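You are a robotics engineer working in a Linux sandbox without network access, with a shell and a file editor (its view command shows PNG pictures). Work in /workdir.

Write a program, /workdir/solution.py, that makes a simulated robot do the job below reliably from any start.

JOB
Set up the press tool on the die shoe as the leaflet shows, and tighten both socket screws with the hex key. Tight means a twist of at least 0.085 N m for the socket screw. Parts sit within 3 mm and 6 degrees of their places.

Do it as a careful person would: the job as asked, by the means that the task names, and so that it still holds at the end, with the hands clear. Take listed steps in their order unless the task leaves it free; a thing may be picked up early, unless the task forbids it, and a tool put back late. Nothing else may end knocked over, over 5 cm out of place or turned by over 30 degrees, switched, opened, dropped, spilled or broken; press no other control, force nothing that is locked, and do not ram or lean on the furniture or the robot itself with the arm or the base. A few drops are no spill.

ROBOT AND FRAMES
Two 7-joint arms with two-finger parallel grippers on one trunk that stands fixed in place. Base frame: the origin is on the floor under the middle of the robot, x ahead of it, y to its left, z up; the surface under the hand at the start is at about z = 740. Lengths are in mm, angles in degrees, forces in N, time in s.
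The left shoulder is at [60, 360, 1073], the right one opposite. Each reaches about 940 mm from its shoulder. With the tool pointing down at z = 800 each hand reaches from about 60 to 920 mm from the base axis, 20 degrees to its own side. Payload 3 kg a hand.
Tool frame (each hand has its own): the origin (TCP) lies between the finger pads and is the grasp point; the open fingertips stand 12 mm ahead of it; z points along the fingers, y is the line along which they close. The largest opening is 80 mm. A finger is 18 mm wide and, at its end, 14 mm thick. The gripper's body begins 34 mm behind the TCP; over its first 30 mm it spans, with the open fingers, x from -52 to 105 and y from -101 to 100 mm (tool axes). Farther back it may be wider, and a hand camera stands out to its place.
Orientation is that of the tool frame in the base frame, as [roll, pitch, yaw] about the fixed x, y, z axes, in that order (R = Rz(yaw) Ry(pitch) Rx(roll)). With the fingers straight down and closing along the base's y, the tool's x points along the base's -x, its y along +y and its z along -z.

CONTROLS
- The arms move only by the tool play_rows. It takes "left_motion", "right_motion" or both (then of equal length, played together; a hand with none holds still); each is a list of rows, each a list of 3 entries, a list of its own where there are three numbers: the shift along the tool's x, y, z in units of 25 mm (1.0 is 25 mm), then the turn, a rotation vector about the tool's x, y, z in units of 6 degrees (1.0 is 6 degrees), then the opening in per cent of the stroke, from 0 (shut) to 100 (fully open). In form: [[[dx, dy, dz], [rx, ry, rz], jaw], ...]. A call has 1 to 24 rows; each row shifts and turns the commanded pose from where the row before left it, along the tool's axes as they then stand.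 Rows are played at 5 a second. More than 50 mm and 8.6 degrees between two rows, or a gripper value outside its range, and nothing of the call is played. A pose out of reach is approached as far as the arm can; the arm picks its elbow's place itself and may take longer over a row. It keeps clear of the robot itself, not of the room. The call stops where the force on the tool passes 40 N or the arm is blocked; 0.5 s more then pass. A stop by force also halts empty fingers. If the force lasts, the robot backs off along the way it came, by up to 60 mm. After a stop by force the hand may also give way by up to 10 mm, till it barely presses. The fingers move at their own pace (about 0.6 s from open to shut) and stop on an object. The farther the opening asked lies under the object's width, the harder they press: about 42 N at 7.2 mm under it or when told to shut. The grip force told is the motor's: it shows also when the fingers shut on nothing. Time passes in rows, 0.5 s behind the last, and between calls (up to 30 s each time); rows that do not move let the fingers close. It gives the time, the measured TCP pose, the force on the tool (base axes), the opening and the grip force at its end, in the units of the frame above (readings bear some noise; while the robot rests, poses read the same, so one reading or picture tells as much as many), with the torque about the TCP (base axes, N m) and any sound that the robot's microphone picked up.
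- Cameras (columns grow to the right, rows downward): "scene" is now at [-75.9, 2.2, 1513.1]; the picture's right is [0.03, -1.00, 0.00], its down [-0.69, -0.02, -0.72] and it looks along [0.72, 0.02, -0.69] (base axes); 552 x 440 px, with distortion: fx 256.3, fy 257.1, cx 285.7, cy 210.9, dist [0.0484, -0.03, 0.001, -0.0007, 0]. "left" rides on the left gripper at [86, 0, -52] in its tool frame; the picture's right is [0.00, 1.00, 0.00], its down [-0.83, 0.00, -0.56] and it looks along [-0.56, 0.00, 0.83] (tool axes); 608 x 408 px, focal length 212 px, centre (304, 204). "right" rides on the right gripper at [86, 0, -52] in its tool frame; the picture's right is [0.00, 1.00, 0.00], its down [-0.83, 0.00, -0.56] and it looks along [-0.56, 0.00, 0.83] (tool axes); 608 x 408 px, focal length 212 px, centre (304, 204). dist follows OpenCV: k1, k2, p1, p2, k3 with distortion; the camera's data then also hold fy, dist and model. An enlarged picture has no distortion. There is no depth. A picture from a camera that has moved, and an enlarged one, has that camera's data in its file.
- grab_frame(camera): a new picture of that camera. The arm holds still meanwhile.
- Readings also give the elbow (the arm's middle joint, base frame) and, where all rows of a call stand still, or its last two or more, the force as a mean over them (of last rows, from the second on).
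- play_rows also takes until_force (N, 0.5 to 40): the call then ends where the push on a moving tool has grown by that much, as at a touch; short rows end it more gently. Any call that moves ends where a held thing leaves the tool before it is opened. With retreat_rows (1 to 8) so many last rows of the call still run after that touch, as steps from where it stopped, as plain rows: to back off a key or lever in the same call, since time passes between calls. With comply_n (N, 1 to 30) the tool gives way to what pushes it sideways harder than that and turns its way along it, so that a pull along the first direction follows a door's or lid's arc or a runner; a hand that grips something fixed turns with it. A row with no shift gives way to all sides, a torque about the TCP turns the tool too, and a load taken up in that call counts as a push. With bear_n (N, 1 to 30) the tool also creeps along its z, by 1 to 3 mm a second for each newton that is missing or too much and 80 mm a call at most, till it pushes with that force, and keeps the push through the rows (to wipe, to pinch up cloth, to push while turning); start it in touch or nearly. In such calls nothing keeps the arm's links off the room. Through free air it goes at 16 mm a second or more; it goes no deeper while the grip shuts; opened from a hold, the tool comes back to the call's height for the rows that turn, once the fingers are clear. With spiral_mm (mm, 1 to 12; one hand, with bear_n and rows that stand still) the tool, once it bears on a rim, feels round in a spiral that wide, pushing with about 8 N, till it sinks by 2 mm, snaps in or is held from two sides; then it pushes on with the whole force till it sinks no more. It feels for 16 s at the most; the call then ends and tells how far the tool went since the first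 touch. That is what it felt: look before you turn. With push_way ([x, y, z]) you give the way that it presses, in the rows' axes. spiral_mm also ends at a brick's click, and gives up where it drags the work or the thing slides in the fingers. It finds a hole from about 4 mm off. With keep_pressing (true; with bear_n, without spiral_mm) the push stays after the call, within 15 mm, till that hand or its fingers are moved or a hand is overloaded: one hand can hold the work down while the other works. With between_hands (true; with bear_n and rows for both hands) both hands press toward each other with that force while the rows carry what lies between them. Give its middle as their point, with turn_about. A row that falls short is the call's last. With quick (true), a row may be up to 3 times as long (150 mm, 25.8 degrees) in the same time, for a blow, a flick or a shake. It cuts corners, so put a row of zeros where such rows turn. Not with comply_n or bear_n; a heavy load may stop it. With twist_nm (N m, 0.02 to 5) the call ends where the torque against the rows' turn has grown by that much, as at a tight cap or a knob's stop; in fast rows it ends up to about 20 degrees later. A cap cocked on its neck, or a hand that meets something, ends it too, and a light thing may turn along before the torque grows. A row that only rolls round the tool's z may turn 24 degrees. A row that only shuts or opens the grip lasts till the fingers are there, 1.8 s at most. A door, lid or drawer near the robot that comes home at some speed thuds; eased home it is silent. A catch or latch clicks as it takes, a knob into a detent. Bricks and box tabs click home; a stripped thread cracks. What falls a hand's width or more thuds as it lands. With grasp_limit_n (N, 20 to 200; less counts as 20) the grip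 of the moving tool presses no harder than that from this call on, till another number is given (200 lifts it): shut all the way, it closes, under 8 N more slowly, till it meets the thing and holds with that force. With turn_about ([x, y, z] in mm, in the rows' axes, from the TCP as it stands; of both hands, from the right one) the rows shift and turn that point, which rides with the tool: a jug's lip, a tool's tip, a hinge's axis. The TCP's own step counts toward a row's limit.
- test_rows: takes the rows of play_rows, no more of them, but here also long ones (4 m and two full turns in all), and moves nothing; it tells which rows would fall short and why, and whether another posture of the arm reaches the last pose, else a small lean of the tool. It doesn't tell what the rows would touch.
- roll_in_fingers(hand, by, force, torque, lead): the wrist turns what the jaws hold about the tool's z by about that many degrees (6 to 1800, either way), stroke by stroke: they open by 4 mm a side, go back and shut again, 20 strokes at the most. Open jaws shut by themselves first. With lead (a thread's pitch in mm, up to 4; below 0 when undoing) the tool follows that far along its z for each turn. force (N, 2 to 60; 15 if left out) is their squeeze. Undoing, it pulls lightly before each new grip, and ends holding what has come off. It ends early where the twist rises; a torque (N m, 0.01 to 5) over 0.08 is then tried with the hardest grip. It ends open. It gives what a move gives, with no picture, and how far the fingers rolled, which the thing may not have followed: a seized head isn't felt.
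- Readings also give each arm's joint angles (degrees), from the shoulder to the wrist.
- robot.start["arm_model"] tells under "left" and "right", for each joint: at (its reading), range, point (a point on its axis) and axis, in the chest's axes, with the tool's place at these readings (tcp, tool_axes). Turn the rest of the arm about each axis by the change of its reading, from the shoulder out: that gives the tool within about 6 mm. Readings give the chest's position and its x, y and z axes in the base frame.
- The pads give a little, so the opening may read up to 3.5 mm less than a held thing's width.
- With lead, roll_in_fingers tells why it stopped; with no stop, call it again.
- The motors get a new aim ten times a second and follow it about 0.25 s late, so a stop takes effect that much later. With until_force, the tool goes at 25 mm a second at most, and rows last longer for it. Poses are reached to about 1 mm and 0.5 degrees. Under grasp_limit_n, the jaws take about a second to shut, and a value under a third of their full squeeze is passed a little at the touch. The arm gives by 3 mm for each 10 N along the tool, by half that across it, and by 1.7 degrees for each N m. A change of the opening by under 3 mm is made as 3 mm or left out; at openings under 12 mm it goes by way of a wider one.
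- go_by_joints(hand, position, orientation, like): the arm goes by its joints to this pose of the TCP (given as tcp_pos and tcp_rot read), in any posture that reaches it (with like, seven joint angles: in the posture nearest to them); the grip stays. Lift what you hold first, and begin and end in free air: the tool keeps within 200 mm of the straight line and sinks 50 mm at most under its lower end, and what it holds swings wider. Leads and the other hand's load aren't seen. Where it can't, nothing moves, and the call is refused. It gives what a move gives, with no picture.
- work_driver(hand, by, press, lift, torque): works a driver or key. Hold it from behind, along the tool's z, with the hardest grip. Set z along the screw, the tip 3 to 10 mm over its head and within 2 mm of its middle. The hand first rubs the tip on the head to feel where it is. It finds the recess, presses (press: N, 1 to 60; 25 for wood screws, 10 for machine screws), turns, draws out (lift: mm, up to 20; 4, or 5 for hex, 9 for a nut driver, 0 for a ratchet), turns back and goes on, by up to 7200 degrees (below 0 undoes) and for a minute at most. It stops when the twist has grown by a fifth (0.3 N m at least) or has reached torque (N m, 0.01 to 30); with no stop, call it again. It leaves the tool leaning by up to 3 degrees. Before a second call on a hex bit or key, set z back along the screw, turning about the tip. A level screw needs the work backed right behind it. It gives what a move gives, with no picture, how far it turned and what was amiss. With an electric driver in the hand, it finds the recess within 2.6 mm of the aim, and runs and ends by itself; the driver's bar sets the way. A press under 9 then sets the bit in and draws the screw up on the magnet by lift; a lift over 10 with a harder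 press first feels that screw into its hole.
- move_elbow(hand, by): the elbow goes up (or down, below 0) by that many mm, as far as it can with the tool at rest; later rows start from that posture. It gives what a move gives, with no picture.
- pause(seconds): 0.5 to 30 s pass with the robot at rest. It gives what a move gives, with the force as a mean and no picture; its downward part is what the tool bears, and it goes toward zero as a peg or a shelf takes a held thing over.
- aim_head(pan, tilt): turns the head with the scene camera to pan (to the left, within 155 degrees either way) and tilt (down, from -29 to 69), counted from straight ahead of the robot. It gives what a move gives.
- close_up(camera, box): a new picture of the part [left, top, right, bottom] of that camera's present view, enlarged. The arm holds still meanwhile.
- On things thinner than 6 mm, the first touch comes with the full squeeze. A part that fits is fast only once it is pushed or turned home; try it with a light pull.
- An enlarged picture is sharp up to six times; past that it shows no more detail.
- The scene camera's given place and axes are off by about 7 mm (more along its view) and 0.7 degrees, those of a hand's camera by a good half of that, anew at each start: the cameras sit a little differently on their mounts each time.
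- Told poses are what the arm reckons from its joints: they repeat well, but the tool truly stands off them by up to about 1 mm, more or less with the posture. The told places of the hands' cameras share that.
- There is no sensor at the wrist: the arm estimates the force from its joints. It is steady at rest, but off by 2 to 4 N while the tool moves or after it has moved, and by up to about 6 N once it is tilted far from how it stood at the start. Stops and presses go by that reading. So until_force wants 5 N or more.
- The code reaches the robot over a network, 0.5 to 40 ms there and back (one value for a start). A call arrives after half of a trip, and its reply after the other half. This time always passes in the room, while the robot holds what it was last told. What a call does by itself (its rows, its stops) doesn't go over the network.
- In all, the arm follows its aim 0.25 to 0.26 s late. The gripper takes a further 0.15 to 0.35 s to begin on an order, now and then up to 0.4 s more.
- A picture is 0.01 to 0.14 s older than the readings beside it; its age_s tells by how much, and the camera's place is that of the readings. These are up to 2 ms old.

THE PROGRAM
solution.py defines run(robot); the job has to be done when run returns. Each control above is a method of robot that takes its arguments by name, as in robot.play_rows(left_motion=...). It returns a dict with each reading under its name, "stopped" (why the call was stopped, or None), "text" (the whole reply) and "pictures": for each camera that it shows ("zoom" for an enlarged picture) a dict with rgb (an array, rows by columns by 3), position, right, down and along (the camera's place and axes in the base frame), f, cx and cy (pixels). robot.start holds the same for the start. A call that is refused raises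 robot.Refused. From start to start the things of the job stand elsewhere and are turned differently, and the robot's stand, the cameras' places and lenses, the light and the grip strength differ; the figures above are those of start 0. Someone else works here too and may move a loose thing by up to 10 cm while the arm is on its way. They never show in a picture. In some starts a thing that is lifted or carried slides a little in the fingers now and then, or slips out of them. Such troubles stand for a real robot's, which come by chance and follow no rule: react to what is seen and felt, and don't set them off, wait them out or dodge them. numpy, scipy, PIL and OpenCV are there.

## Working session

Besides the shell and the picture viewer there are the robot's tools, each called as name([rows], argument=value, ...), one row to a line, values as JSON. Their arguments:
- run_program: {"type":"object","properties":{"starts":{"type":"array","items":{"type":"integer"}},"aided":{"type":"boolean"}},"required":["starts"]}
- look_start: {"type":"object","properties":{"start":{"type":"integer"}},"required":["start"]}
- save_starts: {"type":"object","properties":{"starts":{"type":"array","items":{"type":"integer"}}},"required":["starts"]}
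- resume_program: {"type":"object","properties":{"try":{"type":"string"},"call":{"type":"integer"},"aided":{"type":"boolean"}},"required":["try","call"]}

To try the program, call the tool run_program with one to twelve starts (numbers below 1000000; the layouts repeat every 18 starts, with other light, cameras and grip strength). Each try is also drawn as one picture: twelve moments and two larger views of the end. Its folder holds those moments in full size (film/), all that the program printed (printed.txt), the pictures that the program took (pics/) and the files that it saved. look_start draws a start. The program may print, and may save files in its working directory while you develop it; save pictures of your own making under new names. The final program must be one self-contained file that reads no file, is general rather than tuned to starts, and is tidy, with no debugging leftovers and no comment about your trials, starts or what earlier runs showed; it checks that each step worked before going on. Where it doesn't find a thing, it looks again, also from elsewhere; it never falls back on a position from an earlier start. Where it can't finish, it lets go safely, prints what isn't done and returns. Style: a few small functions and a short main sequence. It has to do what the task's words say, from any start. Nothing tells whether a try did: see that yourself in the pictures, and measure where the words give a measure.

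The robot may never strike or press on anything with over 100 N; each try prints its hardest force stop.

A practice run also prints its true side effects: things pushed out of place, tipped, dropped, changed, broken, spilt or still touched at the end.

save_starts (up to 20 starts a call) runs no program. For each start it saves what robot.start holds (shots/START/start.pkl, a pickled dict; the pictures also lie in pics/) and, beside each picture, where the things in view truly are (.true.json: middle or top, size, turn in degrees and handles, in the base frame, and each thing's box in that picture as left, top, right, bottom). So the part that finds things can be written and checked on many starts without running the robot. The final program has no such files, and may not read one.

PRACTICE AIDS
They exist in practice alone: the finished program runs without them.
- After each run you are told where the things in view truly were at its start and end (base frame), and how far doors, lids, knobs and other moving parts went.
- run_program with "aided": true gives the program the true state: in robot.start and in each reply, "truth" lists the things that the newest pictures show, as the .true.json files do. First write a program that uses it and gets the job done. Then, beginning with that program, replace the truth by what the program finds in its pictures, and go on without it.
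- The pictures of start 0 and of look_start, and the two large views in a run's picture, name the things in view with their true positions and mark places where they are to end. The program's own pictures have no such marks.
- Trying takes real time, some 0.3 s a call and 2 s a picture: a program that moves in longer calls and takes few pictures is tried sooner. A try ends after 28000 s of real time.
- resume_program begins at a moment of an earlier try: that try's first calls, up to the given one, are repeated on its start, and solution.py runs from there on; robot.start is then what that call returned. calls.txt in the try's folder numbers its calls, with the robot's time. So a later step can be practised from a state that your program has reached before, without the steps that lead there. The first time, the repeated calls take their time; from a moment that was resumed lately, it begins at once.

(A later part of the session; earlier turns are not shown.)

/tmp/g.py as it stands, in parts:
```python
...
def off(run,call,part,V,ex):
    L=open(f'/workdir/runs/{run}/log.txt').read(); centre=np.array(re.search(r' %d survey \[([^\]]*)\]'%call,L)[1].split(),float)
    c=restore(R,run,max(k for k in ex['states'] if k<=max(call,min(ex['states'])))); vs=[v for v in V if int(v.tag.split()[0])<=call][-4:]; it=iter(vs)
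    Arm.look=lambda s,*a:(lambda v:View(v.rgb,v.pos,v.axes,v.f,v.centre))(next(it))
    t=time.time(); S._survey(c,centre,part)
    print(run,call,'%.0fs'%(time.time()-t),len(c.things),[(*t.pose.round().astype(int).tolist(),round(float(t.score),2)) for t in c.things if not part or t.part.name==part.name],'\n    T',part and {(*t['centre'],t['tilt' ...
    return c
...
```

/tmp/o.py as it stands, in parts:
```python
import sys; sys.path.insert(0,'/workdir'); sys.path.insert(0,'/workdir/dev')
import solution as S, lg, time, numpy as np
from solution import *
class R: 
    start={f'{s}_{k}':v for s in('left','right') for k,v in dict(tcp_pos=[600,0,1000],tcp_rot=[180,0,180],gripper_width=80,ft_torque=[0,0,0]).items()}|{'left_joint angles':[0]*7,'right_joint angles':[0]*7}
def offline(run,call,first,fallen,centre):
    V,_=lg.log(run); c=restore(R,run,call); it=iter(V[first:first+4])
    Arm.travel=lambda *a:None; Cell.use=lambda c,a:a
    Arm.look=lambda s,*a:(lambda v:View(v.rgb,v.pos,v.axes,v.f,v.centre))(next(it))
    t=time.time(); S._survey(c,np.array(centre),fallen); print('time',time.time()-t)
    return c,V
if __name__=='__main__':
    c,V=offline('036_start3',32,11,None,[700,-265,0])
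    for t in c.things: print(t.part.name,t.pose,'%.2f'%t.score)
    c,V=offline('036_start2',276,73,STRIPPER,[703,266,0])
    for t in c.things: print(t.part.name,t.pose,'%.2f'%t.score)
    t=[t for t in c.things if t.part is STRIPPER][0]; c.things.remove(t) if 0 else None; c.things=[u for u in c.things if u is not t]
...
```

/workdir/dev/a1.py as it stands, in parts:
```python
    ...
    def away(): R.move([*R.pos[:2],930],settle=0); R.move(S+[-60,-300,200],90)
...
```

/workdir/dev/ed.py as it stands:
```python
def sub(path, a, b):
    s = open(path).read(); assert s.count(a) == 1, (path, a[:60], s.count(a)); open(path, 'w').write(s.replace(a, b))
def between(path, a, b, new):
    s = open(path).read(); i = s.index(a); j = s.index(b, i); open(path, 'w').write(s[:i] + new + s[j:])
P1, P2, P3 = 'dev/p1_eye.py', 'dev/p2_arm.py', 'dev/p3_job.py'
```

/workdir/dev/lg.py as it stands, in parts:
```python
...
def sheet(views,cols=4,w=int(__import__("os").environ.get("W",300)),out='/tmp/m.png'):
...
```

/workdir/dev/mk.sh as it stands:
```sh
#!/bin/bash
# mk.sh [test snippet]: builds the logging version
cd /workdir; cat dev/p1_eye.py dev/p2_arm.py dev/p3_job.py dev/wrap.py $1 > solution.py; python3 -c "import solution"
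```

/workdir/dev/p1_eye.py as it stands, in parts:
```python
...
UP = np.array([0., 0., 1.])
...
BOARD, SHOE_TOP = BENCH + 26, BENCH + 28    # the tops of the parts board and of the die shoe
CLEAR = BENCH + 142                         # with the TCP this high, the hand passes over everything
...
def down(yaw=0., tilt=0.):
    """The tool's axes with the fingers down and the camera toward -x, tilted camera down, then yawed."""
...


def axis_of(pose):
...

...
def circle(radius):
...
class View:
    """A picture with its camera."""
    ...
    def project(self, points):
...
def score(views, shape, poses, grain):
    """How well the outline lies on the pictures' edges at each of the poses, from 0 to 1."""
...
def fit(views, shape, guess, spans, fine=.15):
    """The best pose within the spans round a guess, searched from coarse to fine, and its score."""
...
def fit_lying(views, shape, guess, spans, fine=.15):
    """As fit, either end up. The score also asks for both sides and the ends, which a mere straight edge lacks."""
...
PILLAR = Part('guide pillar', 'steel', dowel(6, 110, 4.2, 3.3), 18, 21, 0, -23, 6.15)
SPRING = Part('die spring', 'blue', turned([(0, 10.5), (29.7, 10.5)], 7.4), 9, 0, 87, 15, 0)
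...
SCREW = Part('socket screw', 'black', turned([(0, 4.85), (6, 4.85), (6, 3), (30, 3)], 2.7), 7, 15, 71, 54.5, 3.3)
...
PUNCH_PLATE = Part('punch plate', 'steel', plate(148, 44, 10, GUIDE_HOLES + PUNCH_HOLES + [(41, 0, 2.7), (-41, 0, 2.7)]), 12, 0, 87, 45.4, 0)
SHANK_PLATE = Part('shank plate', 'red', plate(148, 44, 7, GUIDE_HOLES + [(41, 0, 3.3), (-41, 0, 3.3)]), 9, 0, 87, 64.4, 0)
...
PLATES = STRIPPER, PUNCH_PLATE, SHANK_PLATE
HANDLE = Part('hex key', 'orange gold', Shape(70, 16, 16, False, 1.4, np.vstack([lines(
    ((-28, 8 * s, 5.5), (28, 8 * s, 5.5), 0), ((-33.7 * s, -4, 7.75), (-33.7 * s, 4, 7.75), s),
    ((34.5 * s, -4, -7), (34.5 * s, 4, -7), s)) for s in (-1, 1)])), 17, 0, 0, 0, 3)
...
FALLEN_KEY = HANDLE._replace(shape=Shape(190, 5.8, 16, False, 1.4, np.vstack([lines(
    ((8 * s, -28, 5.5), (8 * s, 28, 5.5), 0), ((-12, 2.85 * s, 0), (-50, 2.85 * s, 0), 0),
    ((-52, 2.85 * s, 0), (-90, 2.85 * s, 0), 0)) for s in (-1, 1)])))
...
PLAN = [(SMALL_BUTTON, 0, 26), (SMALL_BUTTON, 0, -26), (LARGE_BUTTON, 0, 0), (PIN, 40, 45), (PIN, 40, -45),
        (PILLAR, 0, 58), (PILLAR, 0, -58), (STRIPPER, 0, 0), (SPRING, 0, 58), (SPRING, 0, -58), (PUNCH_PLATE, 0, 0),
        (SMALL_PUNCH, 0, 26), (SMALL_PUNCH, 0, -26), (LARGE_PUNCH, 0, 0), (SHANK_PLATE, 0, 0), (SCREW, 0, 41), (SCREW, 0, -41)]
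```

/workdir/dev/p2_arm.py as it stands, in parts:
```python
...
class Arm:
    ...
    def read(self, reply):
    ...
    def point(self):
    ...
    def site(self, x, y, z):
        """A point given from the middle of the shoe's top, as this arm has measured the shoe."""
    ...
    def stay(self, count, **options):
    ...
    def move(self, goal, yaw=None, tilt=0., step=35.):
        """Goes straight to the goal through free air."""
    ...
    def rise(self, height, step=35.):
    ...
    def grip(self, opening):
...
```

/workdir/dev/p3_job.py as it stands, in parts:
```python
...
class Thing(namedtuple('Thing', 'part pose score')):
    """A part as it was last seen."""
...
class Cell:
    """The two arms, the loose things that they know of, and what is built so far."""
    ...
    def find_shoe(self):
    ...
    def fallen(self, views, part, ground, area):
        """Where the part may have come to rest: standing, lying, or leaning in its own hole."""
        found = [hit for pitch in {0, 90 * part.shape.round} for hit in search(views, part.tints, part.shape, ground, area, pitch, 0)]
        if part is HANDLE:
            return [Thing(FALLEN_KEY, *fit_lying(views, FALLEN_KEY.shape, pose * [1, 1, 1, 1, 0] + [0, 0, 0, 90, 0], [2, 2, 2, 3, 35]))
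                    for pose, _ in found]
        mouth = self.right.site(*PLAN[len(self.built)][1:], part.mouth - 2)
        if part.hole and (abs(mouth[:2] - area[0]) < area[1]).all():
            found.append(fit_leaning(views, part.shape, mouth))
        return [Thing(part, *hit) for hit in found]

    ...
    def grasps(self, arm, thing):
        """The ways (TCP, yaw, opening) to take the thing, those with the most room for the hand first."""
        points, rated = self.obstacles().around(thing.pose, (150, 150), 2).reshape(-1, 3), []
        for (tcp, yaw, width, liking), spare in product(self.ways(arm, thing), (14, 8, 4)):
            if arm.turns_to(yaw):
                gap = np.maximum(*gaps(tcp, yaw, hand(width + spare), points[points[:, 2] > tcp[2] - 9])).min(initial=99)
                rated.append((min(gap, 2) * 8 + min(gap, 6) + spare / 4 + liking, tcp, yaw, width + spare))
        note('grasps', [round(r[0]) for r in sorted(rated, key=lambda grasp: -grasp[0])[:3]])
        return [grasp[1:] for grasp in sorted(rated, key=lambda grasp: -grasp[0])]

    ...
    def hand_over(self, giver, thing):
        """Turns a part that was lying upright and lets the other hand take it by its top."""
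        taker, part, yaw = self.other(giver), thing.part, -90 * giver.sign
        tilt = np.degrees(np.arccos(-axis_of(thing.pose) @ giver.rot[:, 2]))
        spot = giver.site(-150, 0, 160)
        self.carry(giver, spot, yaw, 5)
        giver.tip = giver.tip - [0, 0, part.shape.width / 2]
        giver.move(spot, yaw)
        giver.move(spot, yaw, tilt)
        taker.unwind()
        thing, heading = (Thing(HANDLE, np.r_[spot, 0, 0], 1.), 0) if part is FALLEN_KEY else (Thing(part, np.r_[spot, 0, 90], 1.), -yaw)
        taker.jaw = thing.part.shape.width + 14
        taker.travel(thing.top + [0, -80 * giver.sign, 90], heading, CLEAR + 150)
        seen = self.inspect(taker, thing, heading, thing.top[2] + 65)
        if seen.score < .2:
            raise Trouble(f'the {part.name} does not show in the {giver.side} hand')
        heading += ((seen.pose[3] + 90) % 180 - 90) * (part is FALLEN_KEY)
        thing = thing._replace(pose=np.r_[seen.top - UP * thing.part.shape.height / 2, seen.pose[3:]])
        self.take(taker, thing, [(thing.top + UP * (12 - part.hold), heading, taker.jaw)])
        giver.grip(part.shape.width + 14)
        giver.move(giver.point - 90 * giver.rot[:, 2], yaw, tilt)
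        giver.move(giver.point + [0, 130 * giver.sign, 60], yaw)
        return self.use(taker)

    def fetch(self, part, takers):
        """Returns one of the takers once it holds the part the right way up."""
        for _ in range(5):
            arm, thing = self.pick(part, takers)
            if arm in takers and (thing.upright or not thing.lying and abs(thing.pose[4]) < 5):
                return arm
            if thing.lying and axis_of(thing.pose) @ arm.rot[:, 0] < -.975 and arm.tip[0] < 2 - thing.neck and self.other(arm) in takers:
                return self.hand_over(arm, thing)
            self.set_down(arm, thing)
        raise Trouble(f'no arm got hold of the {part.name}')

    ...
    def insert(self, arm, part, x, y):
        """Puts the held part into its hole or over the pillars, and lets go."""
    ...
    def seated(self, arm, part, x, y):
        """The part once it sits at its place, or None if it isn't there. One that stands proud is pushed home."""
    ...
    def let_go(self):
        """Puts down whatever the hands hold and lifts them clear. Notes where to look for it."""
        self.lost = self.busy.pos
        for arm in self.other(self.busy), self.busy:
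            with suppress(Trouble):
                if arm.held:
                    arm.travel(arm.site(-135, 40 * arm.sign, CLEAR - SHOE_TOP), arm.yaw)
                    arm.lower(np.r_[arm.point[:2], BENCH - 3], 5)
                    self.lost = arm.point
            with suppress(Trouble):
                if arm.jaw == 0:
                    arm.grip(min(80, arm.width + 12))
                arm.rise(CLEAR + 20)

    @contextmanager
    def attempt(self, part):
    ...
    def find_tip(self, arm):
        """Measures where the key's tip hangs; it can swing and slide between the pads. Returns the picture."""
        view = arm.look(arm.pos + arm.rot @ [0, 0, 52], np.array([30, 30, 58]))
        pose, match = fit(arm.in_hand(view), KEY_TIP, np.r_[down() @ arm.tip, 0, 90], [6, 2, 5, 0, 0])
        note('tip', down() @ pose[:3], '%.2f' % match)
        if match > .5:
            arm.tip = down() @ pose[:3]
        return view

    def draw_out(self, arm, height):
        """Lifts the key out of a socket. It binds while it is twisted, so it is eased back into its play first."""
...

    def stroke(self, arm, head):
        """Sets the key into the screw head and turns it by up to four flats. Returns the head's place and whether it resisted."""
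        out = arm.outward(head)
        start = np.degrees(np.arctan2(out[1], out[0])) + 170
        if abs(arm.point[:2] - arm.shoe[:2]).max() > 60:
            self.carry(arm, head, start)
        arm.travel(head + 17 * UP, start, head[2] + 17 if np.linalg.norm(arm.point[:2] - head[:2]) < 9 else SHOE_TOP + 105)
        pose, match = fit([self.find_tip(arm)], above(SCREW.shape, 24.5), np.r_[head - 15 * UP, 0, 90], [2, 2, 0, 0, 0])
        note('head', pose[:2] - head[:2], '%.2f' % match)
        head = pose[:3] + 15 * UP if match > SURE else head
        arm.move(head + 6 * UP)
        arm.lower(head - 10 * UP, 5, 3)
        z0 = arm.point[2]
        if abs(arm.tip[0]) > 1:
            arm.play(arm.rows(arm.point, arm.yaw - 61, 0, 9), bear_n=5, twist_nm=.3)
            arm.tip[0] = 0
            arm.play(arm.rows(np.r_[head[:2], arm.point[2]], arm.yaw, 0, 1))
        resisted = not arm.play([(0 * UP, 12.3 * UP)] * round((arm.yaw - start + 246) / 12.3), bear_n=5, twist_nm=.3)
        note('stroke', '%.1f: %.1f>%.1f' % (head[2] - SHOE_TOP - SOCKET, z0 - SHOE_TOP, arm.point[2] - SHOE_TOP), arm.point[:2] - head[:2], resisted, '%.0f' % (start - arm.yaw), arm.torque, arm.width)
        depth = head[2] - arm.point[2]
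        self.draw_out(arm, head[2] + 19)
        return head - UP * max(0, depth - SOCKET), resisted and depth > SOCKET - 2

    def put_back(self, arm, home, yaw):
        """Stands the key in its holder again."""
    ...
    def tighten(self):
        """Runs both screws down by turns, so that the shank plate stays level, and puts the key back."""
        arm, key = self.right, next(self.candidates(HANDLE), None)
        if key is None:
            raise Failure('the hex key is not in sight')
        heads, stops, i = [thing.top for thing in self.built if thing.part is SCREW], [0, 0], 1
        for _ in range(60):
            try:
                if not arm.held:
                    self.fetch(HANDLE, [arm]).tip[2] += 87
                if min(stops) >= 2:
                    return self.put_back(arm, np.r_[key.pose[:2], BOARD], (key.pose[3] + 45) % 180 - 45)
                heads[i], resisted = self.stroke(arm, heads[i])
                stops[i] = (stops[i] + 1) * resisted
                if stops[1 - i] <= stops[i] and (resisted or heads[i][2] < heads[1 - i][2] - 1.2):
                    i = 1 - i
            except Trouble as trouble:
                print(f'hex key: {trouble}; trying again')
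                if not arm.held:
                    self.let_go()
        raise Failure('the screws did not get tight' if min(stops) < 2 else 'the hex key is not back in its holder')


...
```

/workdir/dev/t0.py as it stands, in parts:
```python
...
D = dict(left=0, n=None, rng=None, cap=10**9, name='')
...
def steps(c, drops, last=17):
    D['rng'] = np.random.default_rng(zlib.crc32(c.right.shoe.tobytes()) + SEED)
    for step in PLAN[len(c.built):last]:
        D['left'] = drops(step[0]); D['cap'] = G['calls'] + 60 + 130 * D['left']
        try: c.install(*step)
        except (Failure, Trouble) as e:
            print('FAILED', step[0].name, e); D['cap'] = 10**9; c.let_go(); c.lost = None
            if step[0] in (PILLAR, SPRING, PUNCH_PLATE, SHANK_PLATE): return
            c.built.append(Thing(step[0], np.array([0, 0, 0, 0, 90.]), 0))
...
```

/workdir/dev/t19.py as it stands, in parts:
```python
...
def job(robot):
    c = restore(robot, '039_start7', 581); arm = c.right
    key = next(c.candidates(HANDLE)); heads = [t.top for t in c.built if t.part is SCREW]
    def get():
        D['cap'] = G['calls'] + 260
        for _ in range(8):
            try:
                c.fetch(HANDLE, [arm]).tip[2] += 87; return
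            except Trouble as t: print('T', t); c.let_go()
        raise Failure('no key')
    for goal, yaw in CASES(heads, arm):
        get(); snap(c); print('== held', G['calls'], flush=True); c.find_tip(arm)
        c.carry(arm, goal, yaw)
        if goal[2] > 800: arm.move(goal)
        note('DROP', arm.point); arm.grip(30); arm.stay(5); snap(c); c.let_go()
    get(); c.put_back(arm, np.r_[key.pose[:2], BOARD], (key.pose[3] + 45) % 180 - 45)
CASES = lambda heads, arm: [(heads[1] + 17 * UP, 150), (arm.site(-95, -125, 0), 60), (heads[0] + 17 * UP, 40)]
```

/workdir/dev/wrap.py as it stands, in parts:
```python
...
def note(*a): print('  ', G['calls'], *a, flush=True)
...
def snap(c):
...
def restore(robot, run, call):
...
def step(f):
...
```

View /tmp/m.png

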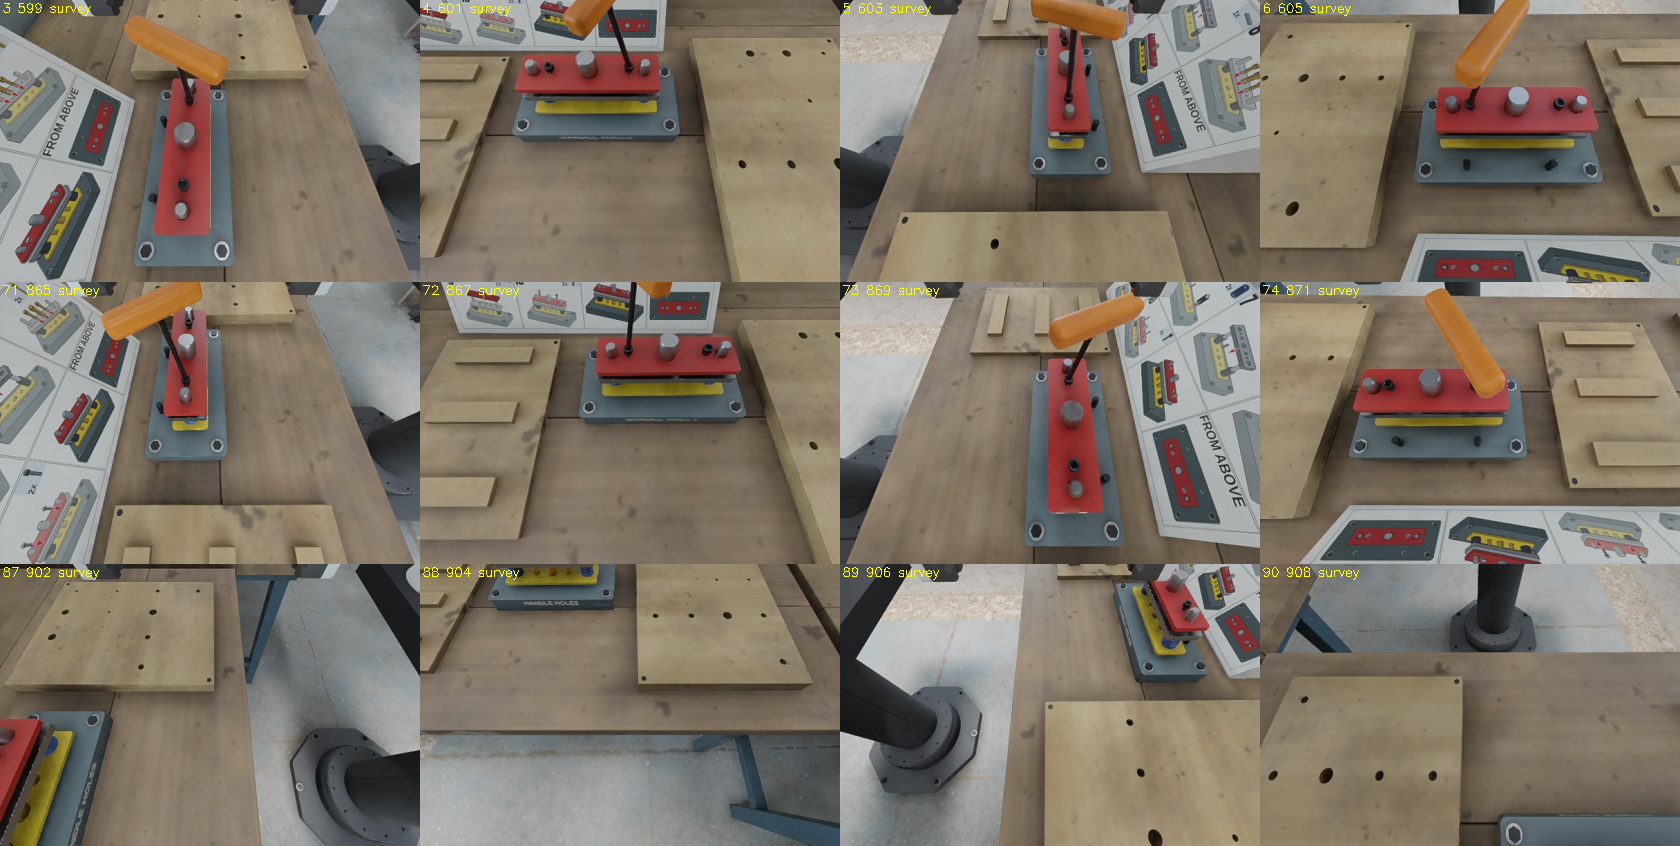

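```bash
cd /workdir
python3 - <<'E'
exec(open('dev/ed.py').read())
between(P3, "        if part is HANDLE:\n            return [Thing(FALLEN_KEY", "        mouth = self.right.site(*PLAN", '''        if part is HANDLE:
            keys = [Thing(FALLEN_KEY, *fit_lying(views, FALLEN_KEY.shape, np.r_[pose[:3], pose[3] + 90, 0], [2, 2, 2, 3, 35])) for pose, _ in found]
            keys += [Thing(HANDLE, *fit(views, part.shape, np.r_[screw.top + 87 * UP, 90, 0], [10, 10, 5, 90, 5], .4)) for screw in self.built[-2:]]
            return [key._replace(score=.6 * key.score) for key in keys]    # the plates' edges half fit its plain outline
''')
sub(P3, "spot = giver.site(-150, 0, 160)", "spot = giver.site(-150, 0, max(160, 112 - giver.tip[0]))")
sub(P3, '''                    arm.grip(min(80, arm.width + 12))
                arm.rise(CLEAR + 20)
''', '''                    arm.grip(min(80, arm.width + 12))
                    arm.rise(arm.pos[2] + 30)
                arm.rise(CLEAR + 20)
''')
sub(P3, "np.r_[down() @ arm.tip, 0, 90], [6, 2, 5, 0, 0])", "np.r_[down() @ arm.tip, 0, 90], [9, 2, 5, 0, 0])")
E
dev/mk.sh dev/t0.py; python3 - <<'E'
import sys; sys.path.insert(0,'/tmp')
from g import *
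V,ex=lg.log('041_start7')
for call in 605,666,711,801,871,889,908: off('041_start7',call,HANDLE,V,ex)
E
```

```text
041_start7 605 10s 2 [(856, -324, 817, 8, 10, 0.32)] 
    T set()
041_start7 666 5s 3 [(856, -324, 817, 8, 10, 0.32), (570, -80, 750, 400, 1, 0.38)] 
    T set()
041_start7 711 5s 3 [(856, -324, 817, 8, 10, 0.32), (651, -68, 749, 349, 0, 0.4)] 
    T set()
041_start7 801 5s 1 [(596, 21, 748, 270, 0, 0.44)] 
    T set()
041_start7 871 9s 1 [(752, 53, 940, 30, -5, 0.34)] 
    T set()
041_start7 889 12s 0 [] 
    T set()
041_start7 908 4s 1 [(724, -55, 775, 273, -2, 0.24)] 
    T set()
```

```bash
cd /workdir; python3 - <<'E'
import sys; sys.path.insert(0,'/tmp')
from g import *
V,ex=lg.log('041_start7'); c=restore(R,'041_start7',589); out=[]
for call,i in (605,1),(871,0),(889,0),(945,0):
    vs=[v for v in V if int(v.tag.split()[0])<=call][-4:]; views=[View(v.rgb,v.pos,v.axes,v.f,v.centre) for v in vs]
    top=c.built[-2:][i].top
    for sh,sp in (HANDLE.shape,[10,10,5,90,5]),(HANDLE.shape,[18,18,5,90,10]),(HANDLE.shape._replace(grain=3),[18,18,5,90,10]):
        t=time.time(); p,s=fit(views,sh,np.r_[top+87*UP,90,0],sp,.4); print(call,top,p,'%.2f'%s,[round(float(score([v],HANDLE.shape,p[None],.4)[0]),2) for v in views],'%.0f'%(time.time()-t))
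    if call in(605,889):
      for v in vs:
        v.rgb=v.rgb.copy()
        for s in(-35,35): cv2.circle(v.rgb,tuple(int(x) for x in v.project(p[:3]+s*axis_of(p))),5,(0,0,255),2)
        out.append((call,v))
lg.sheet(out,4,400)
E
```

```text
605 [738.69 -20.63 851.22] [737.46  -8.15 940.22 161.06  -6.75] 0.28 [0.37, -0.03, 0.35, 0.26] 1
605 [738.69 -20.63 851.22] [739.06  -4.43 941.16 150.37  -5.14] 0.52 [0.5, 0.23, 0.64, 0.51] 1
605 [738.69 -20.63 851.22] [739.04  -4.45 941.35 150.31  -4.64] 0.51 [0.48, 0.21, 0.64, 0.52] 0
871 [738.68  61.53 850.84] [752.18  53.43 940.26  30.49  -5.24] 0.56 [0.43, 0.33, 0.57, 0.59] 1
871 [738.68  61.53 850.84] [752.21  53.44 940.22  30.78  -5.18] 0.57 [0.43, 0.33, 0.58, 0.59] 1
871 [738.68  61.53 850.84] [752.21  53.43 940.25  30.71  -5.21] 0.57 [0.43, 0.33, 0.58, 0.59] 0
889 [738.68  61.53 850.84] [741.78  54.87 936.43  -1.83   6.64] 0.28 [0.19, 0.13, 0.35, 0.31] 1
889 [738.68  61.53 850.84] [752.48  53.65 940.78  31.13  -4.45] 0.53 [0.5, 0.0, 0.43, 0.51] 1
889 [738.68  61.53 850.84] [752.46  53.64 940.72  31.12  -4.22] 0.53 [0.5, 0.0, 0.45, 0.5] 0
945 [738.68  61.53 850.84] [725.83  51.34 933.59  92.68  -3.05] 0.15 [0.21, 0.04, 0.0, 0.36] 1
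945 [738.68  61.53 850.84] [742.27  43.34 934.61   3.21  12.59] 0.22 [0.37, 0.13, 0.0, 0.38] 1
945 [738.68  61.53 850.84] [741.25  43.18 935.79   2.92  16.35] 0.23 [0.38, 0.15, 0.0, 0.39] 1
```

View /tmp/m.png

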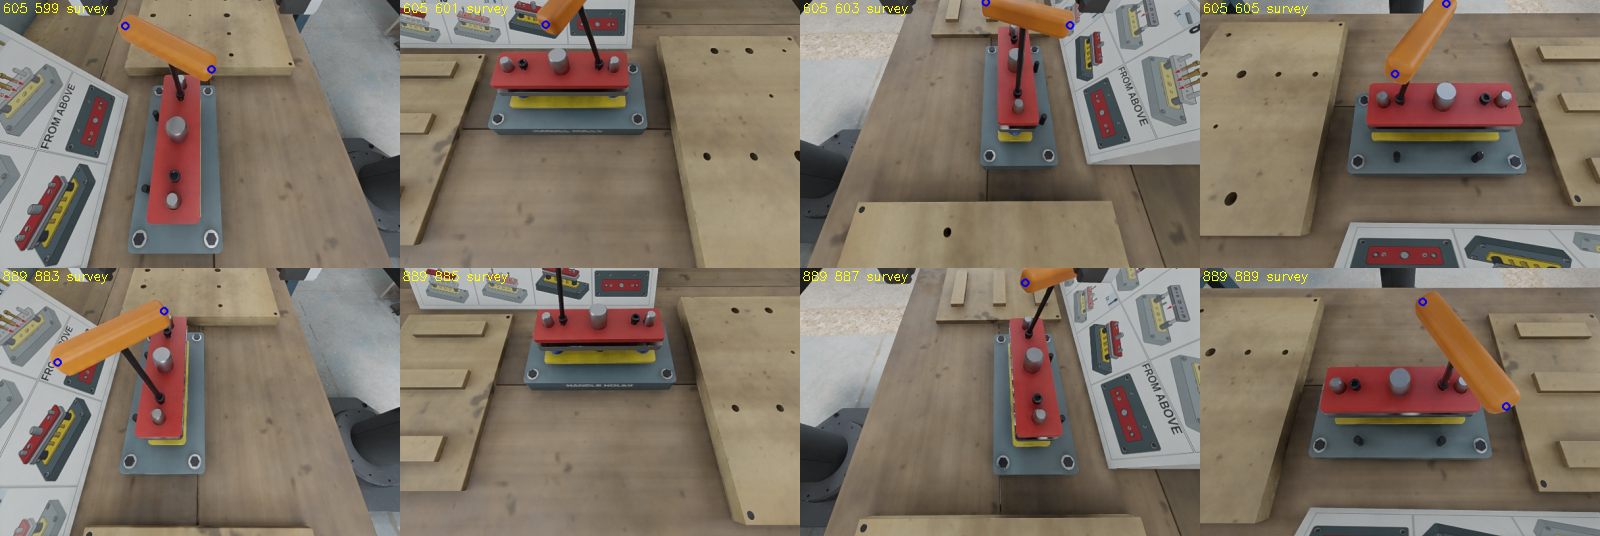

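```bash
cd /workdir; python3 - <<'E'
exec(open('dev/ed.py').read())
sub(P3, "[10, 10, 5, 90, 5], .4)) for screw", "[18, 18, 5, 90, 10], .4)) for screw")
sub(P3, "if arm in takers and (thing.upright or not thing.lying and abs(thing.pose[4]) < 5):", "if arm in takers and not thing.lying and (part not in PLATES or abs(thing.pose[4]) < 5):")
sub(P3, "    def stroke(self", '''    def take_key(self, arm, heads):
        """Grips the key. If it has dropped into a socket, sets it upright there and draws it out."""
        self.fetch(HANDLE, [arm]).tip[2] += 87
        for head in heads:
            if np.linalg.norm(arm.point - head) < 25:
                arm.move([*head[:2], arm.point[2]], step=3)
                self.draw_out(arm, head[2] + 19)

    def stroke(self''')
sub(P3, "                    self.fetch(HANDLE, [arm]).tip[2] += 87\n                if min", "                    self.take_key(arm, heads)\n                if min")
sub('dev/t19.py', "c.fetch(HANDLE, [arm]).tip[2] += 87; return", "c.take_key(arm, heads); return")
sub('dev/t19.py', "c.find_tip(arm)\n", "\n")
sub('dev/t19.py', "        note('DROP', arm.point); arm.grip(30); arm.stay(5); snap(c); c.let_go()\n    get(); c.put_back(arm, np.r_[key.pose[:2], BOARD], (key.pose[3] + 45) % 180 - 45)",
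 "        c.find_tip(arm); note('DROP', arm.point); arm.grip(30); arm.stay(3); arm.jaw = 0.; snap(c); c.let_go()\n    get(); c.stroke(arm, heads[0]); c.stroke(arm, heads[1]); c.put_back(arm, np.r_[key.pose[:2], BOARD], (key.pose[3] + 45) % 180 - 45)")
sub('dev/t19.py', "[(heads[1] + 17 * UP, 150), (arm.site(-95, -125, 0), 60), (heads[0] + 17 * UP, 40)]", "[(heads[1] + 17 * UP, 150), (heads[0] + [0, 0, 6], -50), (heads[0] + [-12, 2, 17], 100), (heads[1] + [-45, 0, 17], 170)]")
E
dev/mk.sh dev/t19.py
```

```text
(no output)
```

resume_program(try="039_start7", call=581, aided=true)

```text
start 7: the program ran to its end; ended at 1523 s after 242 calls; force stops 0; side effects: die key on the floor; picture: runs/042_start7/film.png
truly, at the start (base frame, mm): large die button middle [768.0, -167.0, 778.0], turned -31.0 degrees; large punch middle [661.0, -258.0, 771.0], turned -90.0 degrees; small die button middle [699.0, -180.0, 778.0], turned -143.0 degrees; small punch middle [661.0, -148.0, 771.0], turned -90.0 degrees; small die button middle [587.0, -152.0, 778.0], turned -57.0 degrees; small punch middle [661.0, -203.0, 771.0], turned -90.0 degrees; guide pillar middle [817.0, -203.0, 800.0], turned -90.0 degrees; gauge pin middle [583.0, -313.0, 764.0], turned -90.0 degrees; die spring middle [775.0, -269.0, 781.0], turned 18.0 degrees; guide pillar middle [817.0, -258.0, 800.0], turned -90.0 degrees; gauge pin middle [661.0, -313.0, 764.0], turned -90.0 degrees; die spring middle [845.0, -131.0, 781.0], turned -32.0 degrees; stripper plate middle [703.0, 260.0, 764.0], turned -90.0 degrees; punch plate middle [618.0, 260.0, 767.0], turned -90.0 degrees; shank plate middle [788.0, 260.0, 778.0], turned -90.0 degrees; socket screw middle [739.0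, -258.0, 766.0], turned -90.0 degrees
truly, at the end (base frame, mm): guide pillar middle [738.0, -38.0, 800.0], turned -88.0 degrees; gauge pin middle [778.0, -25.0, 773.0], turned -91.0 degrees; die spring middle [738.0, 78.0, 798.0], turned 22.0 degrees; guide pillar middle [738.0, 78.0, 800.0], turned -89.0 degrees; gauge pin middle [778.0, 65.0, 773.0], turned -89.0 degrees; die spring middle [738.0, -39.0, 798.0], turned -10.0 degrees; stripper plate middle [738.0, 19.0, 781.0], turned -90.0 degrees; punch plate middle [738.0, 20.0, 818.0], turned -90.0 degrees; shank plate middle [738.0, 20.0, 848.0], turned -90.0 degrees; pin cap middle [698.0, 452.0, 758.0], turned -90.0 degrees; spindle washer middle [588.0, 460.0, 763.0], turned -90.0 degrees; pin cap middle [698.0, 495.0, 758.0], turned -90.0 degrees; wing nut middle [643.0, 495.0, 762.0], turned -90.0 degrees; three-pin cam middle [778.0, 496.0, 762.0], turned -90.0 degrees; pin cap middle [698.0, 538.0, 758.0], turned -90.0 degrees; spindle bush middle [588.0, 530.0, 756.0], turned -90.0 degrees
T the fingers meet something beside the hex key
Traceback (most recent call last):
<run_path>.Failure: the hex key is not in sight
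END 823 1522.9 {'play_rows': 385, 'close_up': 63} 525
```

```bash
cd /workdir; grep -v -E "^ +[0-9]+ (q |TRUE in|cal |shoe |hole|in hand|unw|end |placed|head|press|tap|TRUTH|carry)" runs/042_start7/log.txt | sed -e 's/\.0\b//g' -e 's/  */ /g' | cut -c1-170 | head -70
```

```text
 581 grasps [25, 24, 24]
 586 inspect [ 816.77 -312.56 839.96 0.26 0.66] [('hex key', [817.2, -312.8, 839, 179.7, -2.2], 0.63)]
 586 grasps [25, 24, 24]
 586 grasp right [ 817.24 -312.78 842.02] 359.7281957540812 30
 588 short -0
== held 589
 594 tip [ 0.49 -0.17 97.11] 0.67
 594 DROP [738.98 -21. 868.29]
 607 survey [718.15 -21. 791. ] [([856, -324, 817, 8, 10], 0.32), ([739, -21, 942, 150, -1], 0.34)] 3
 607 grasps [25, 24, 23]
 613 inspect [739.07 -20.63 941.72 149.61 -1.21] [('hex key', [738.8, -20.6, 941.9, 329.7, 0.7], 0.65)]
 613 grasps [25, 24, 23]
 613 grasp right [738.82 -20.55 944.87] 329.6723365700772 30
 615 short 0.1
== held 619
 623 tip [-0.17 -0.01 97.32] 0.54
 623 DROP [738.85 61.61 857.68]
 635 survey [718.15 61.9 791. ] [([856, -324, 817, 8, 10], 0.32), ([739, 62, 944, 131, -0], 0.37)] 3
 635 grasps [25, 25, 23]
 639 inspect [739.18 62.24 943.89 131.27 -0.19] [('hex key', [739.3, 62.2, 943.3, 131.7, 2], 0.64)]
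 639 grasps [25, 25, 23]
 639 grasp right [739.34 62.23 946.32] 131.72462695658052 30
 641 short -0.2
== held 645
 649 tip [ 0.97 0.59 95.67] 0.56
 649 DROP [726.1 62.4 870.33]
 662 survey [718.15 63.2 791. ] [([856, -324, 817, 8, 10], 0.32)] 2
 662 grasps [25, 24, 23]
 670 inspect [ 856.39 -324.11 816.87 7.69 9.57] [('hex key', [861.5, -324.4, 820.7, -3.7, 15.9], 0.09)]
 679 survey [ 700.27 -214.6 791. ] [] 1
 688 survey [700.15 20.4 791. ] [] 1
 697 survey [700.02 260.4 791. ] [] 0
 707 survey [ 558.22 -109.68 791. ] [([724, -53, 772, 627, 5], 0.23)] 1
 708 grasps [-195, -197, -197]
 712 inspect [723.79 -52.68 771.95 627.09 5.14] [('hex key', [721.3, -46.7, 774.4, 630.9, -2], 0.38)]
 712 grasps [-187, -189, -189]
 712 grasp left [720.65 -4.71 784.86] 630.8520155453235 19.8
 714 short 66.6
 715 grasp left [720.51 4.89 784.86] 630.8520155453235 19.8
 717 short 91.6
 718 grasp left [720.65 -4.71 784.86] 630.8520155453235 9.8
 720 short 66.5
 721 grasp left [720.51 4.89 784.86] 630.8520155453235 9.8
 723 short 91.6
 724 drag [-0.9 -0.43 0. ]
T the fingers meet something beside the hex key
 741 survey [692.5 -60.4 791. ] [] 0
 750 survey [ 700.27 -214.6 791. ] [] 0
 759 survey [700.15 20.4 791. ] [] 0
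 768 survey [700.02 260.4 791. ] [] 0
 777 survey [ 558.22 -109.68 791. ] [] 0
 786 survey [558.08 150.32 791. ] [] 0
 795 survey [ 558.36 -369.68 791. ] [] 0
 805 survey [658.11 80.38 791. ] [] 0
 814 survey [ 658.25 -179.62 791. ] [] 0
 823 survey [657.99 320.38 791. ] [] 0
Traceback (most recent call last):
 File "solution.py", line 1099, in run
 try: job(Spy(robot))
 ~~~^^^^^^^^^^^^
 File "solution.py", line 1148, in job
 get(); snap(c); print('== held', G['calls'], flush=True);
 ~~~^^
 File "solution.py", line 1144, in get
 c.take_key(arm, heads); return
 ~~~~~~~~~~^^^^^^^^^^^^
 File "solution.py", line 973, in take_key
 self.fetch(HANDLE, [arm]).tip[2] += 87
 ~~~~~~~~~~^^^^^^^^^^^^^^^
 File "solution.py", line 811, in fetch
```

View /workdir/runs/042_start7/film.png

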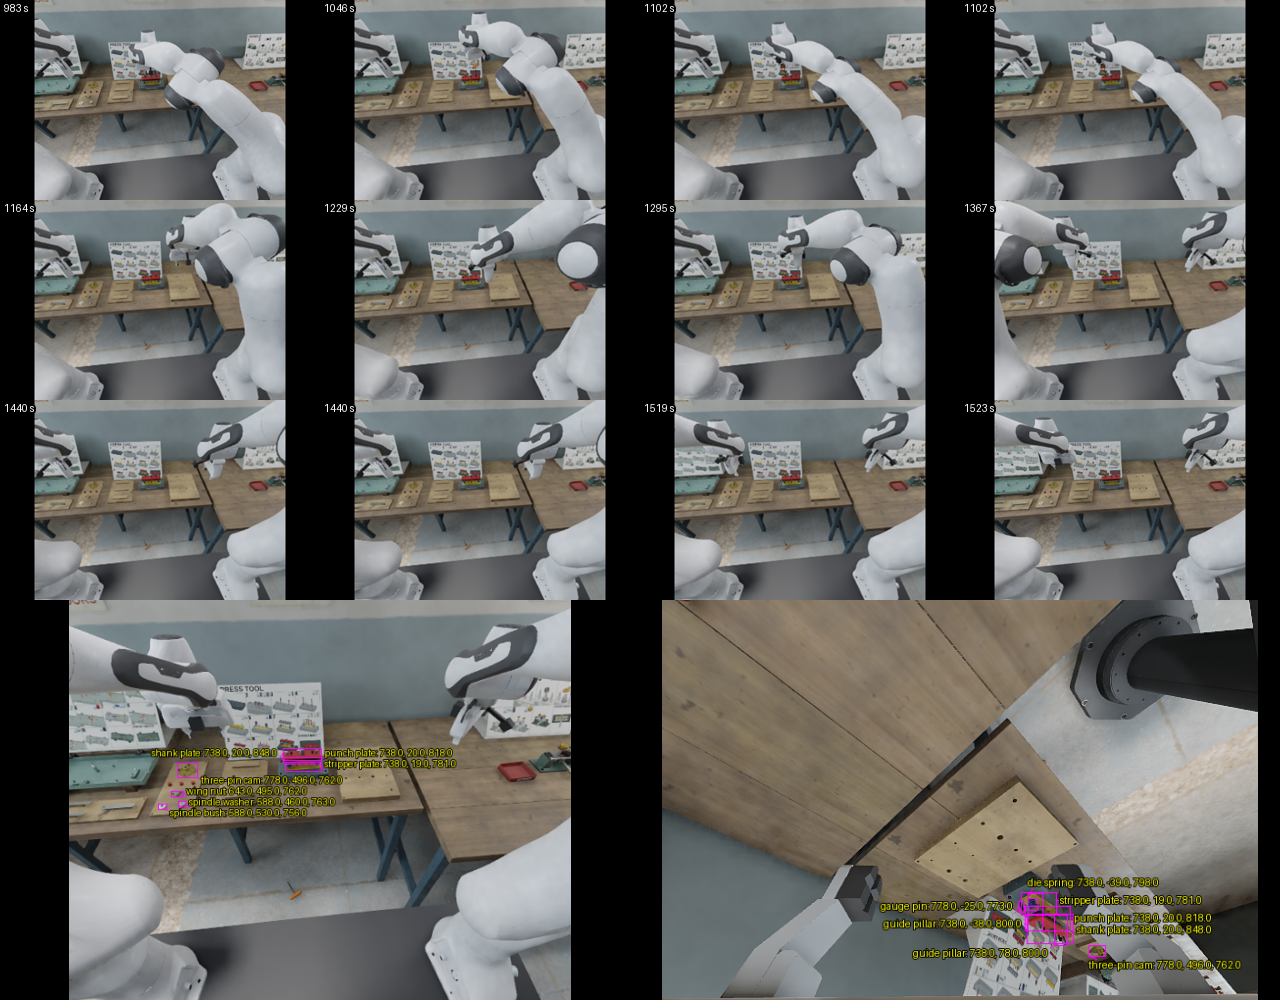

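```bash
cd /workdir
python3 - <<'E'
exec(open('dev/ed.py').read())
sub(P3, '''                rated.append((min(gap, 2) * 8 + min(gap, 6) + spare / 4 + liking, tcp, yaw, width + spare))
''', '''                if gap > -15:
                    rated.append((min(gap, 2) * 8 + min(gap, 6) + spare / 4 + liking, tcp, yaw, width + spare))
''')
sub('dev/h1.py', "60 + 130 * D['left']", "70 + 220 * D['left']")
sub('dev/h1.py', "if step[0] in (PILLAR, SPRING, PUNCH_PLATE, SHANK_PLATE): return", "if step[0] in (PILLAR, SPRING, PUNCH_PLATE, SHANK_PLATE, SCREW): raise")
E
cp dev/h1.py dev/t0.py; cp dev/h1.py dev/t18.py; cat >> dev/t18.py <<'E'
SEED = 1
def job(robot):
    c = Cell(robot); c.find_shoe(); steps(c, lambda p: 1)
    D['left'] = 0; D['cap'] = 10**9
    c.tighten(); print('seated', c.seated(c.right, SHANK_PLATE, 0, 0))
E
dev/mk.sh dev/t18.py
```

```text
(no output)
```

run_program(starts=[17,10], aided=true)

```text
start 17: the program ran to its end; ended at 3314 s after 1653 calls; force stops 1, the hardest at 40 N; side effects: none; picture: runs/043_start17/film.png
truly, at the start (base frame, mm): large die button middle [605.0, -158.0, 778.0], turned -90.0 degrees; large punch middle [661.0, -208.0, 771.0], turned -90.0 degrees; small die button middle [699.0, -193.0, 778.0], turned 134.0 degrees; small punch middle [661.0, -98.0, 771.0], turned -90.0 degrees; small die button middle [763.0, -179.0, 778.0], turned -3.0 degrees; small punch middle [661.0, -153.0, 771.0], turned -90.0 degrees; guide pillar middle [817.0, -153.0, 800.0], turned -90.0 degrees; gauge pin middle [583.0, -263.0, 764.0], turned -90.0 degrees; die spring middle [792.0, -93.0, 781.0], turned 9.0 degrees; guide pillar middle [817.0, -208.0, 800.0], turned -90.0 degrees; die spring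 middle [616.0, -111.0, 781.0], turned -175.0 degrees; stripper plate middle [703.0, 310.0, 764.0], turned -90.0 degrees; punch plate middle [618.0, 310.0, 767.0], turned -90.0 degrees; shank plate middle [788.0, 310.0, 778.0], turned -90.0 degrees; socket screw middle [739.0, -208.0, 766.0], turned -90.0 degrees; socket screw middle [739.0, -263.0, 766.0], turned -90.0 degrees
truly, at the end (base frame, mm): large die button middle [738.0, 70.0, 766.0], turned -75.0 degrees; large punch middle [738.0, 70.0, 806.0], turned -146.0 degrees; small die button middle [738.0, 44.0, 766.0], turned -167.0 degrees; small punch middle [737.0, 96.0, 806.0], turned -56.0 degrees; small die button middle [738.0, 96.0, 766.0], turned -42.0 degrees; small punch middle [738.0, 45.0, 806.0], turned -124.0 degrees; guide pillar middle [738.0, 12.0, 800.0], turned -86.0 degrees; gauge pin middle [855.0, 4.0, 744.0], turned -98.0 degrees; die spring middle [737.0, 128.0, 798.0], turned 19.0 degrees; guide pillar middle [737.0, 128.0, 800.0], turned -89.0 degrees; die spring middle [738.0, 12.0, 798.0], turned -99.0 degrees; stripper plate middle [738.0, 70.0, 780.0], turned -90.0 degrees; punch plate middle [738.0, 71.0, 818.0], turned -89.0 degrees; shank plate middle [737.0, 70.0, 848.0], turned -89.0 degrees; socket screw middle [736.0, 111.0, 830.0], turned -18.0 degrees; socket screw middle [598.0, 70.0, 744.0], turned 85.0 degrees
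small die button: the fingers did not get the small die button; looking again
small die button: HARNESS drop; looking again
small die button: HARNESS drop; looking again
large die button: HARNESS drop; looking again
gauge pin: HARNESS drop; looking again
gauge pin: HARNESS drop; looking again
gauge pin: the right arm did not get to [544. 279. 882.]; looking again
gauge pin: the right arm did not get to [543. 261. 942.]; looking again
FAILED gauge pin HARNESS cap
guide pillar: HARNESS drop; looking again
stripper plate: HARNESS drop; looking again
stripper plate: the fingers meet something beside the stripper plate; looking again
stripper plate: the fingers meet something beside the stripper plate; looking again
stripper plate: the fingers meet something beside the stripper plate; looking again
die spring: HARNESS drop; looking again
die spring: HARNESS drop; looking again
punch plate: HARNESS drop; looking again
small punch: HARNESS drop; looking again
small punch: HARNESS drop; looking again
large punch: HARNESS drop; looking again
shank plate: HARNESS drop; looking again
socket screw: HARNESS drop; looking again
FAILED socket screw HARNESS cap
Traceback (most recent call last):
<run_path>.Failure: HARNESS cap
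END 1653 3313.8 {'play_rows': 2145, 'close_up': 212, 'go_by_joints': 7} 2809

start 10: the program ran to its end; ended at 2001 s after 841 calls; force stops 2, the hardest at 49 N; side effects: none; picture: runs/043_start10/film.png
truly, at the start (base frame, mm): large die button middle [524.0, -400.0, 778.0], turned 59.0 degrees; large punch middle [561.0, -358.0, 771.0], turned -90.0 degrees; small die button middle [712.0, -248.0, 778.0], turned -3.0 degrees; small punch middle [561.0, -248.0, 771.0], turned -90.0 degrees; small die button middle [506.0, -319.0, 778.0], turned 137.0 degrees; small punch middle [561.0, -303.0, 771.0], turned -90.0 degrees; guide pillar middle [717.0, -303.0, 800.0], turned -90.0 degrees; gauge pin middle [483.0, -413.0, 764.0], turned -90.0 degrees; die spring middle [519.0, -259.0, 781.0], turned -168.0 degrees; guide pillar middle [717.0, -358.0, 800.0], turned -90.0 degrees; gauge pin middle [561.0, -413.0, 764.0], turned -90.0 degrees; die spring middle [675.0, -287.0, 781.0], turned -80.0 degrees; stripper plate middle [603.0, 160.0, 764.0], turned -90.0 degrees; punch plate middle [518.0, 160.0, 767.0], turned -90.0 degrees; shank plate middle [688.0, 160.0, 778.0], turned -90.0 degrees; socket screw middle [639.0, -358.0, 766.0], turned -90.0 degrees
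truly, at the end (base frame, mm): large die button middle [638.0, -80.0, 766.0], turned -75.0 degrees; large punch middle [561.0, -358.0, 771.0], turned -98.0 degrees; small die button middle [638.0, -106.0, 766.0], turned -102.0 degrees; small punch middle [561.0, -248.0, 771.0], turned -92.0 degrees; small die button middle [638.0, -54.0, 766.0], turned 165.0 degrees; small punch middle [561.0, -302.0, 771.0], turned -101.0 degrees; guide pillar middle [638.0, -22.0, 800.0], turned 101.0 degrees; gauge pin middle [678.0, -125.0, 773.0], turned 173.0 degrees; die spring middle [489.0, -303.0, 781.0], turned 90.0 degrees; guide pillar middle [614.0, -197.0, 746.0], turned 91.0 degrees; gauge pin middle [678.0, -35.0, 773.0], turned -105.0 degrees; die spring middle [675.0, -287.0, 781.0], turned -80.0 degrees; stripper plate middle [603.0, 160.0, 764.0], turned -90.0 degrees; punch plate middle [518.0, 160.0, 767.0], turned -90.0 degrees; shank plate middle [688.0, 160.0, 778.0], turned -90.0 degrees; socket screw middle [639.0, -358.0, 766.0], turned -90.0 degrees
small die button: HARNESS drop; looking again
small die button: HARNESS drop; looking again
large die button: HARNESS drop; looking again
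gauge pin: HARNESS drop; looking again
gauge pin: the fingers did not get the gauge pin; looking again
gauge pin: it slipped out of the fingers; looking again
gauge pin: HARNESS drop; looking again
guide pillar: HARNESS drop; looking again
guide pillar: HARNESS drop; looking again
guide pillar: the right arm did not get to [ 612. -191.  902.]; looking again
guide pillar: the fingers meet something beside the guide pillar; looking again
FAILED guide pillar HARNESS cap
Traceback (most recent call last):
<run_path>.Failure: HARNESS cap
END 841 2000.9 {'play_rows': 1209, 'close_up': 122, 'go_by_joints': 9} 2105
```

```bash
cd /workdir
cat > dev/lf.sh <<'E'
#!/bin/bash
# lf.sh RUN from to: condensed log between call numbers
grep -v -E "^ +[0-9]+ (q |TRUE in|cal |shoe |hole|in hand|unw|end |stroke|head|press|grasps${X})" /workdir/runs/$1/log.txt | sed -e 's/\.0\b//g' -e 's/  */ /g' -e 's/\(\.[0-9]\)[0-9]*/\1/g' -e 's/approached as far as the arm can: //' | cut -c1-${W:-190} | awk -v a=$2 -v b=$3 '{n=($1=="==")?$2:$1; if (n ~ /^[0-9]+$/) c=n+0; if (c>=a && c<=b) print}'
E
chmod +x dev/lf.sh; grep "^==" runs/043_start17/log.txt | cut -c1-50 | tr '\n' ';'; echo; grep "^==" runs/043_start10/log.txt | cut -c1-50| tr '\n' ';'
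```

```text
== 51 t 103.7 ('small die button', 0, 26);== 152 t 322.8 ('small die button', 0, -26);== 230 t 475.7 ('large die button', 0, 0);== 321 t 686.3 ('gauge pin', 40, 45);== 359 t 744.9 ('gauge pin', 40, -45);== 651 t 1357.6 ('guide pillar', 0, 58);== 692 t 1418.0 ('guide pillar', 0, -58);== 743 t 1512.1 ('stripper plate', 0, 0);== 933 t 1944.8 ('die spring', 0, 58);== 973 t 2009.8 ('die spring', 0, -58);== 1021 t 2101.8 ('punch plate', 0, 0);== 1073 t 2217.0 ('small punch', 0, 26);== 1163 t 2390.7 ('small punch', 0, -26);== 1271 t 2605.0 ('large punch', 0, 0);== 1309 t 2666.6 ('shank plate', 0, 0);== 1362 t 2754.4 ('socket screw', 0, 41);
== 50 t 102.6 ('small die button', 0, 26);== 136 t 273.5 ('small die button', 0, -26);== 218 t 423.6 ('large die button', 0, 0);== 316 t 604.6 ('gauge pin', 40, 45);== 424 t 811.1 ('gauge pin', 40, -45);== 475 t 893.1 ('guide pillar', 0, 58);== 549 t 1040.4 ('guide pillar', 0, -58);
```

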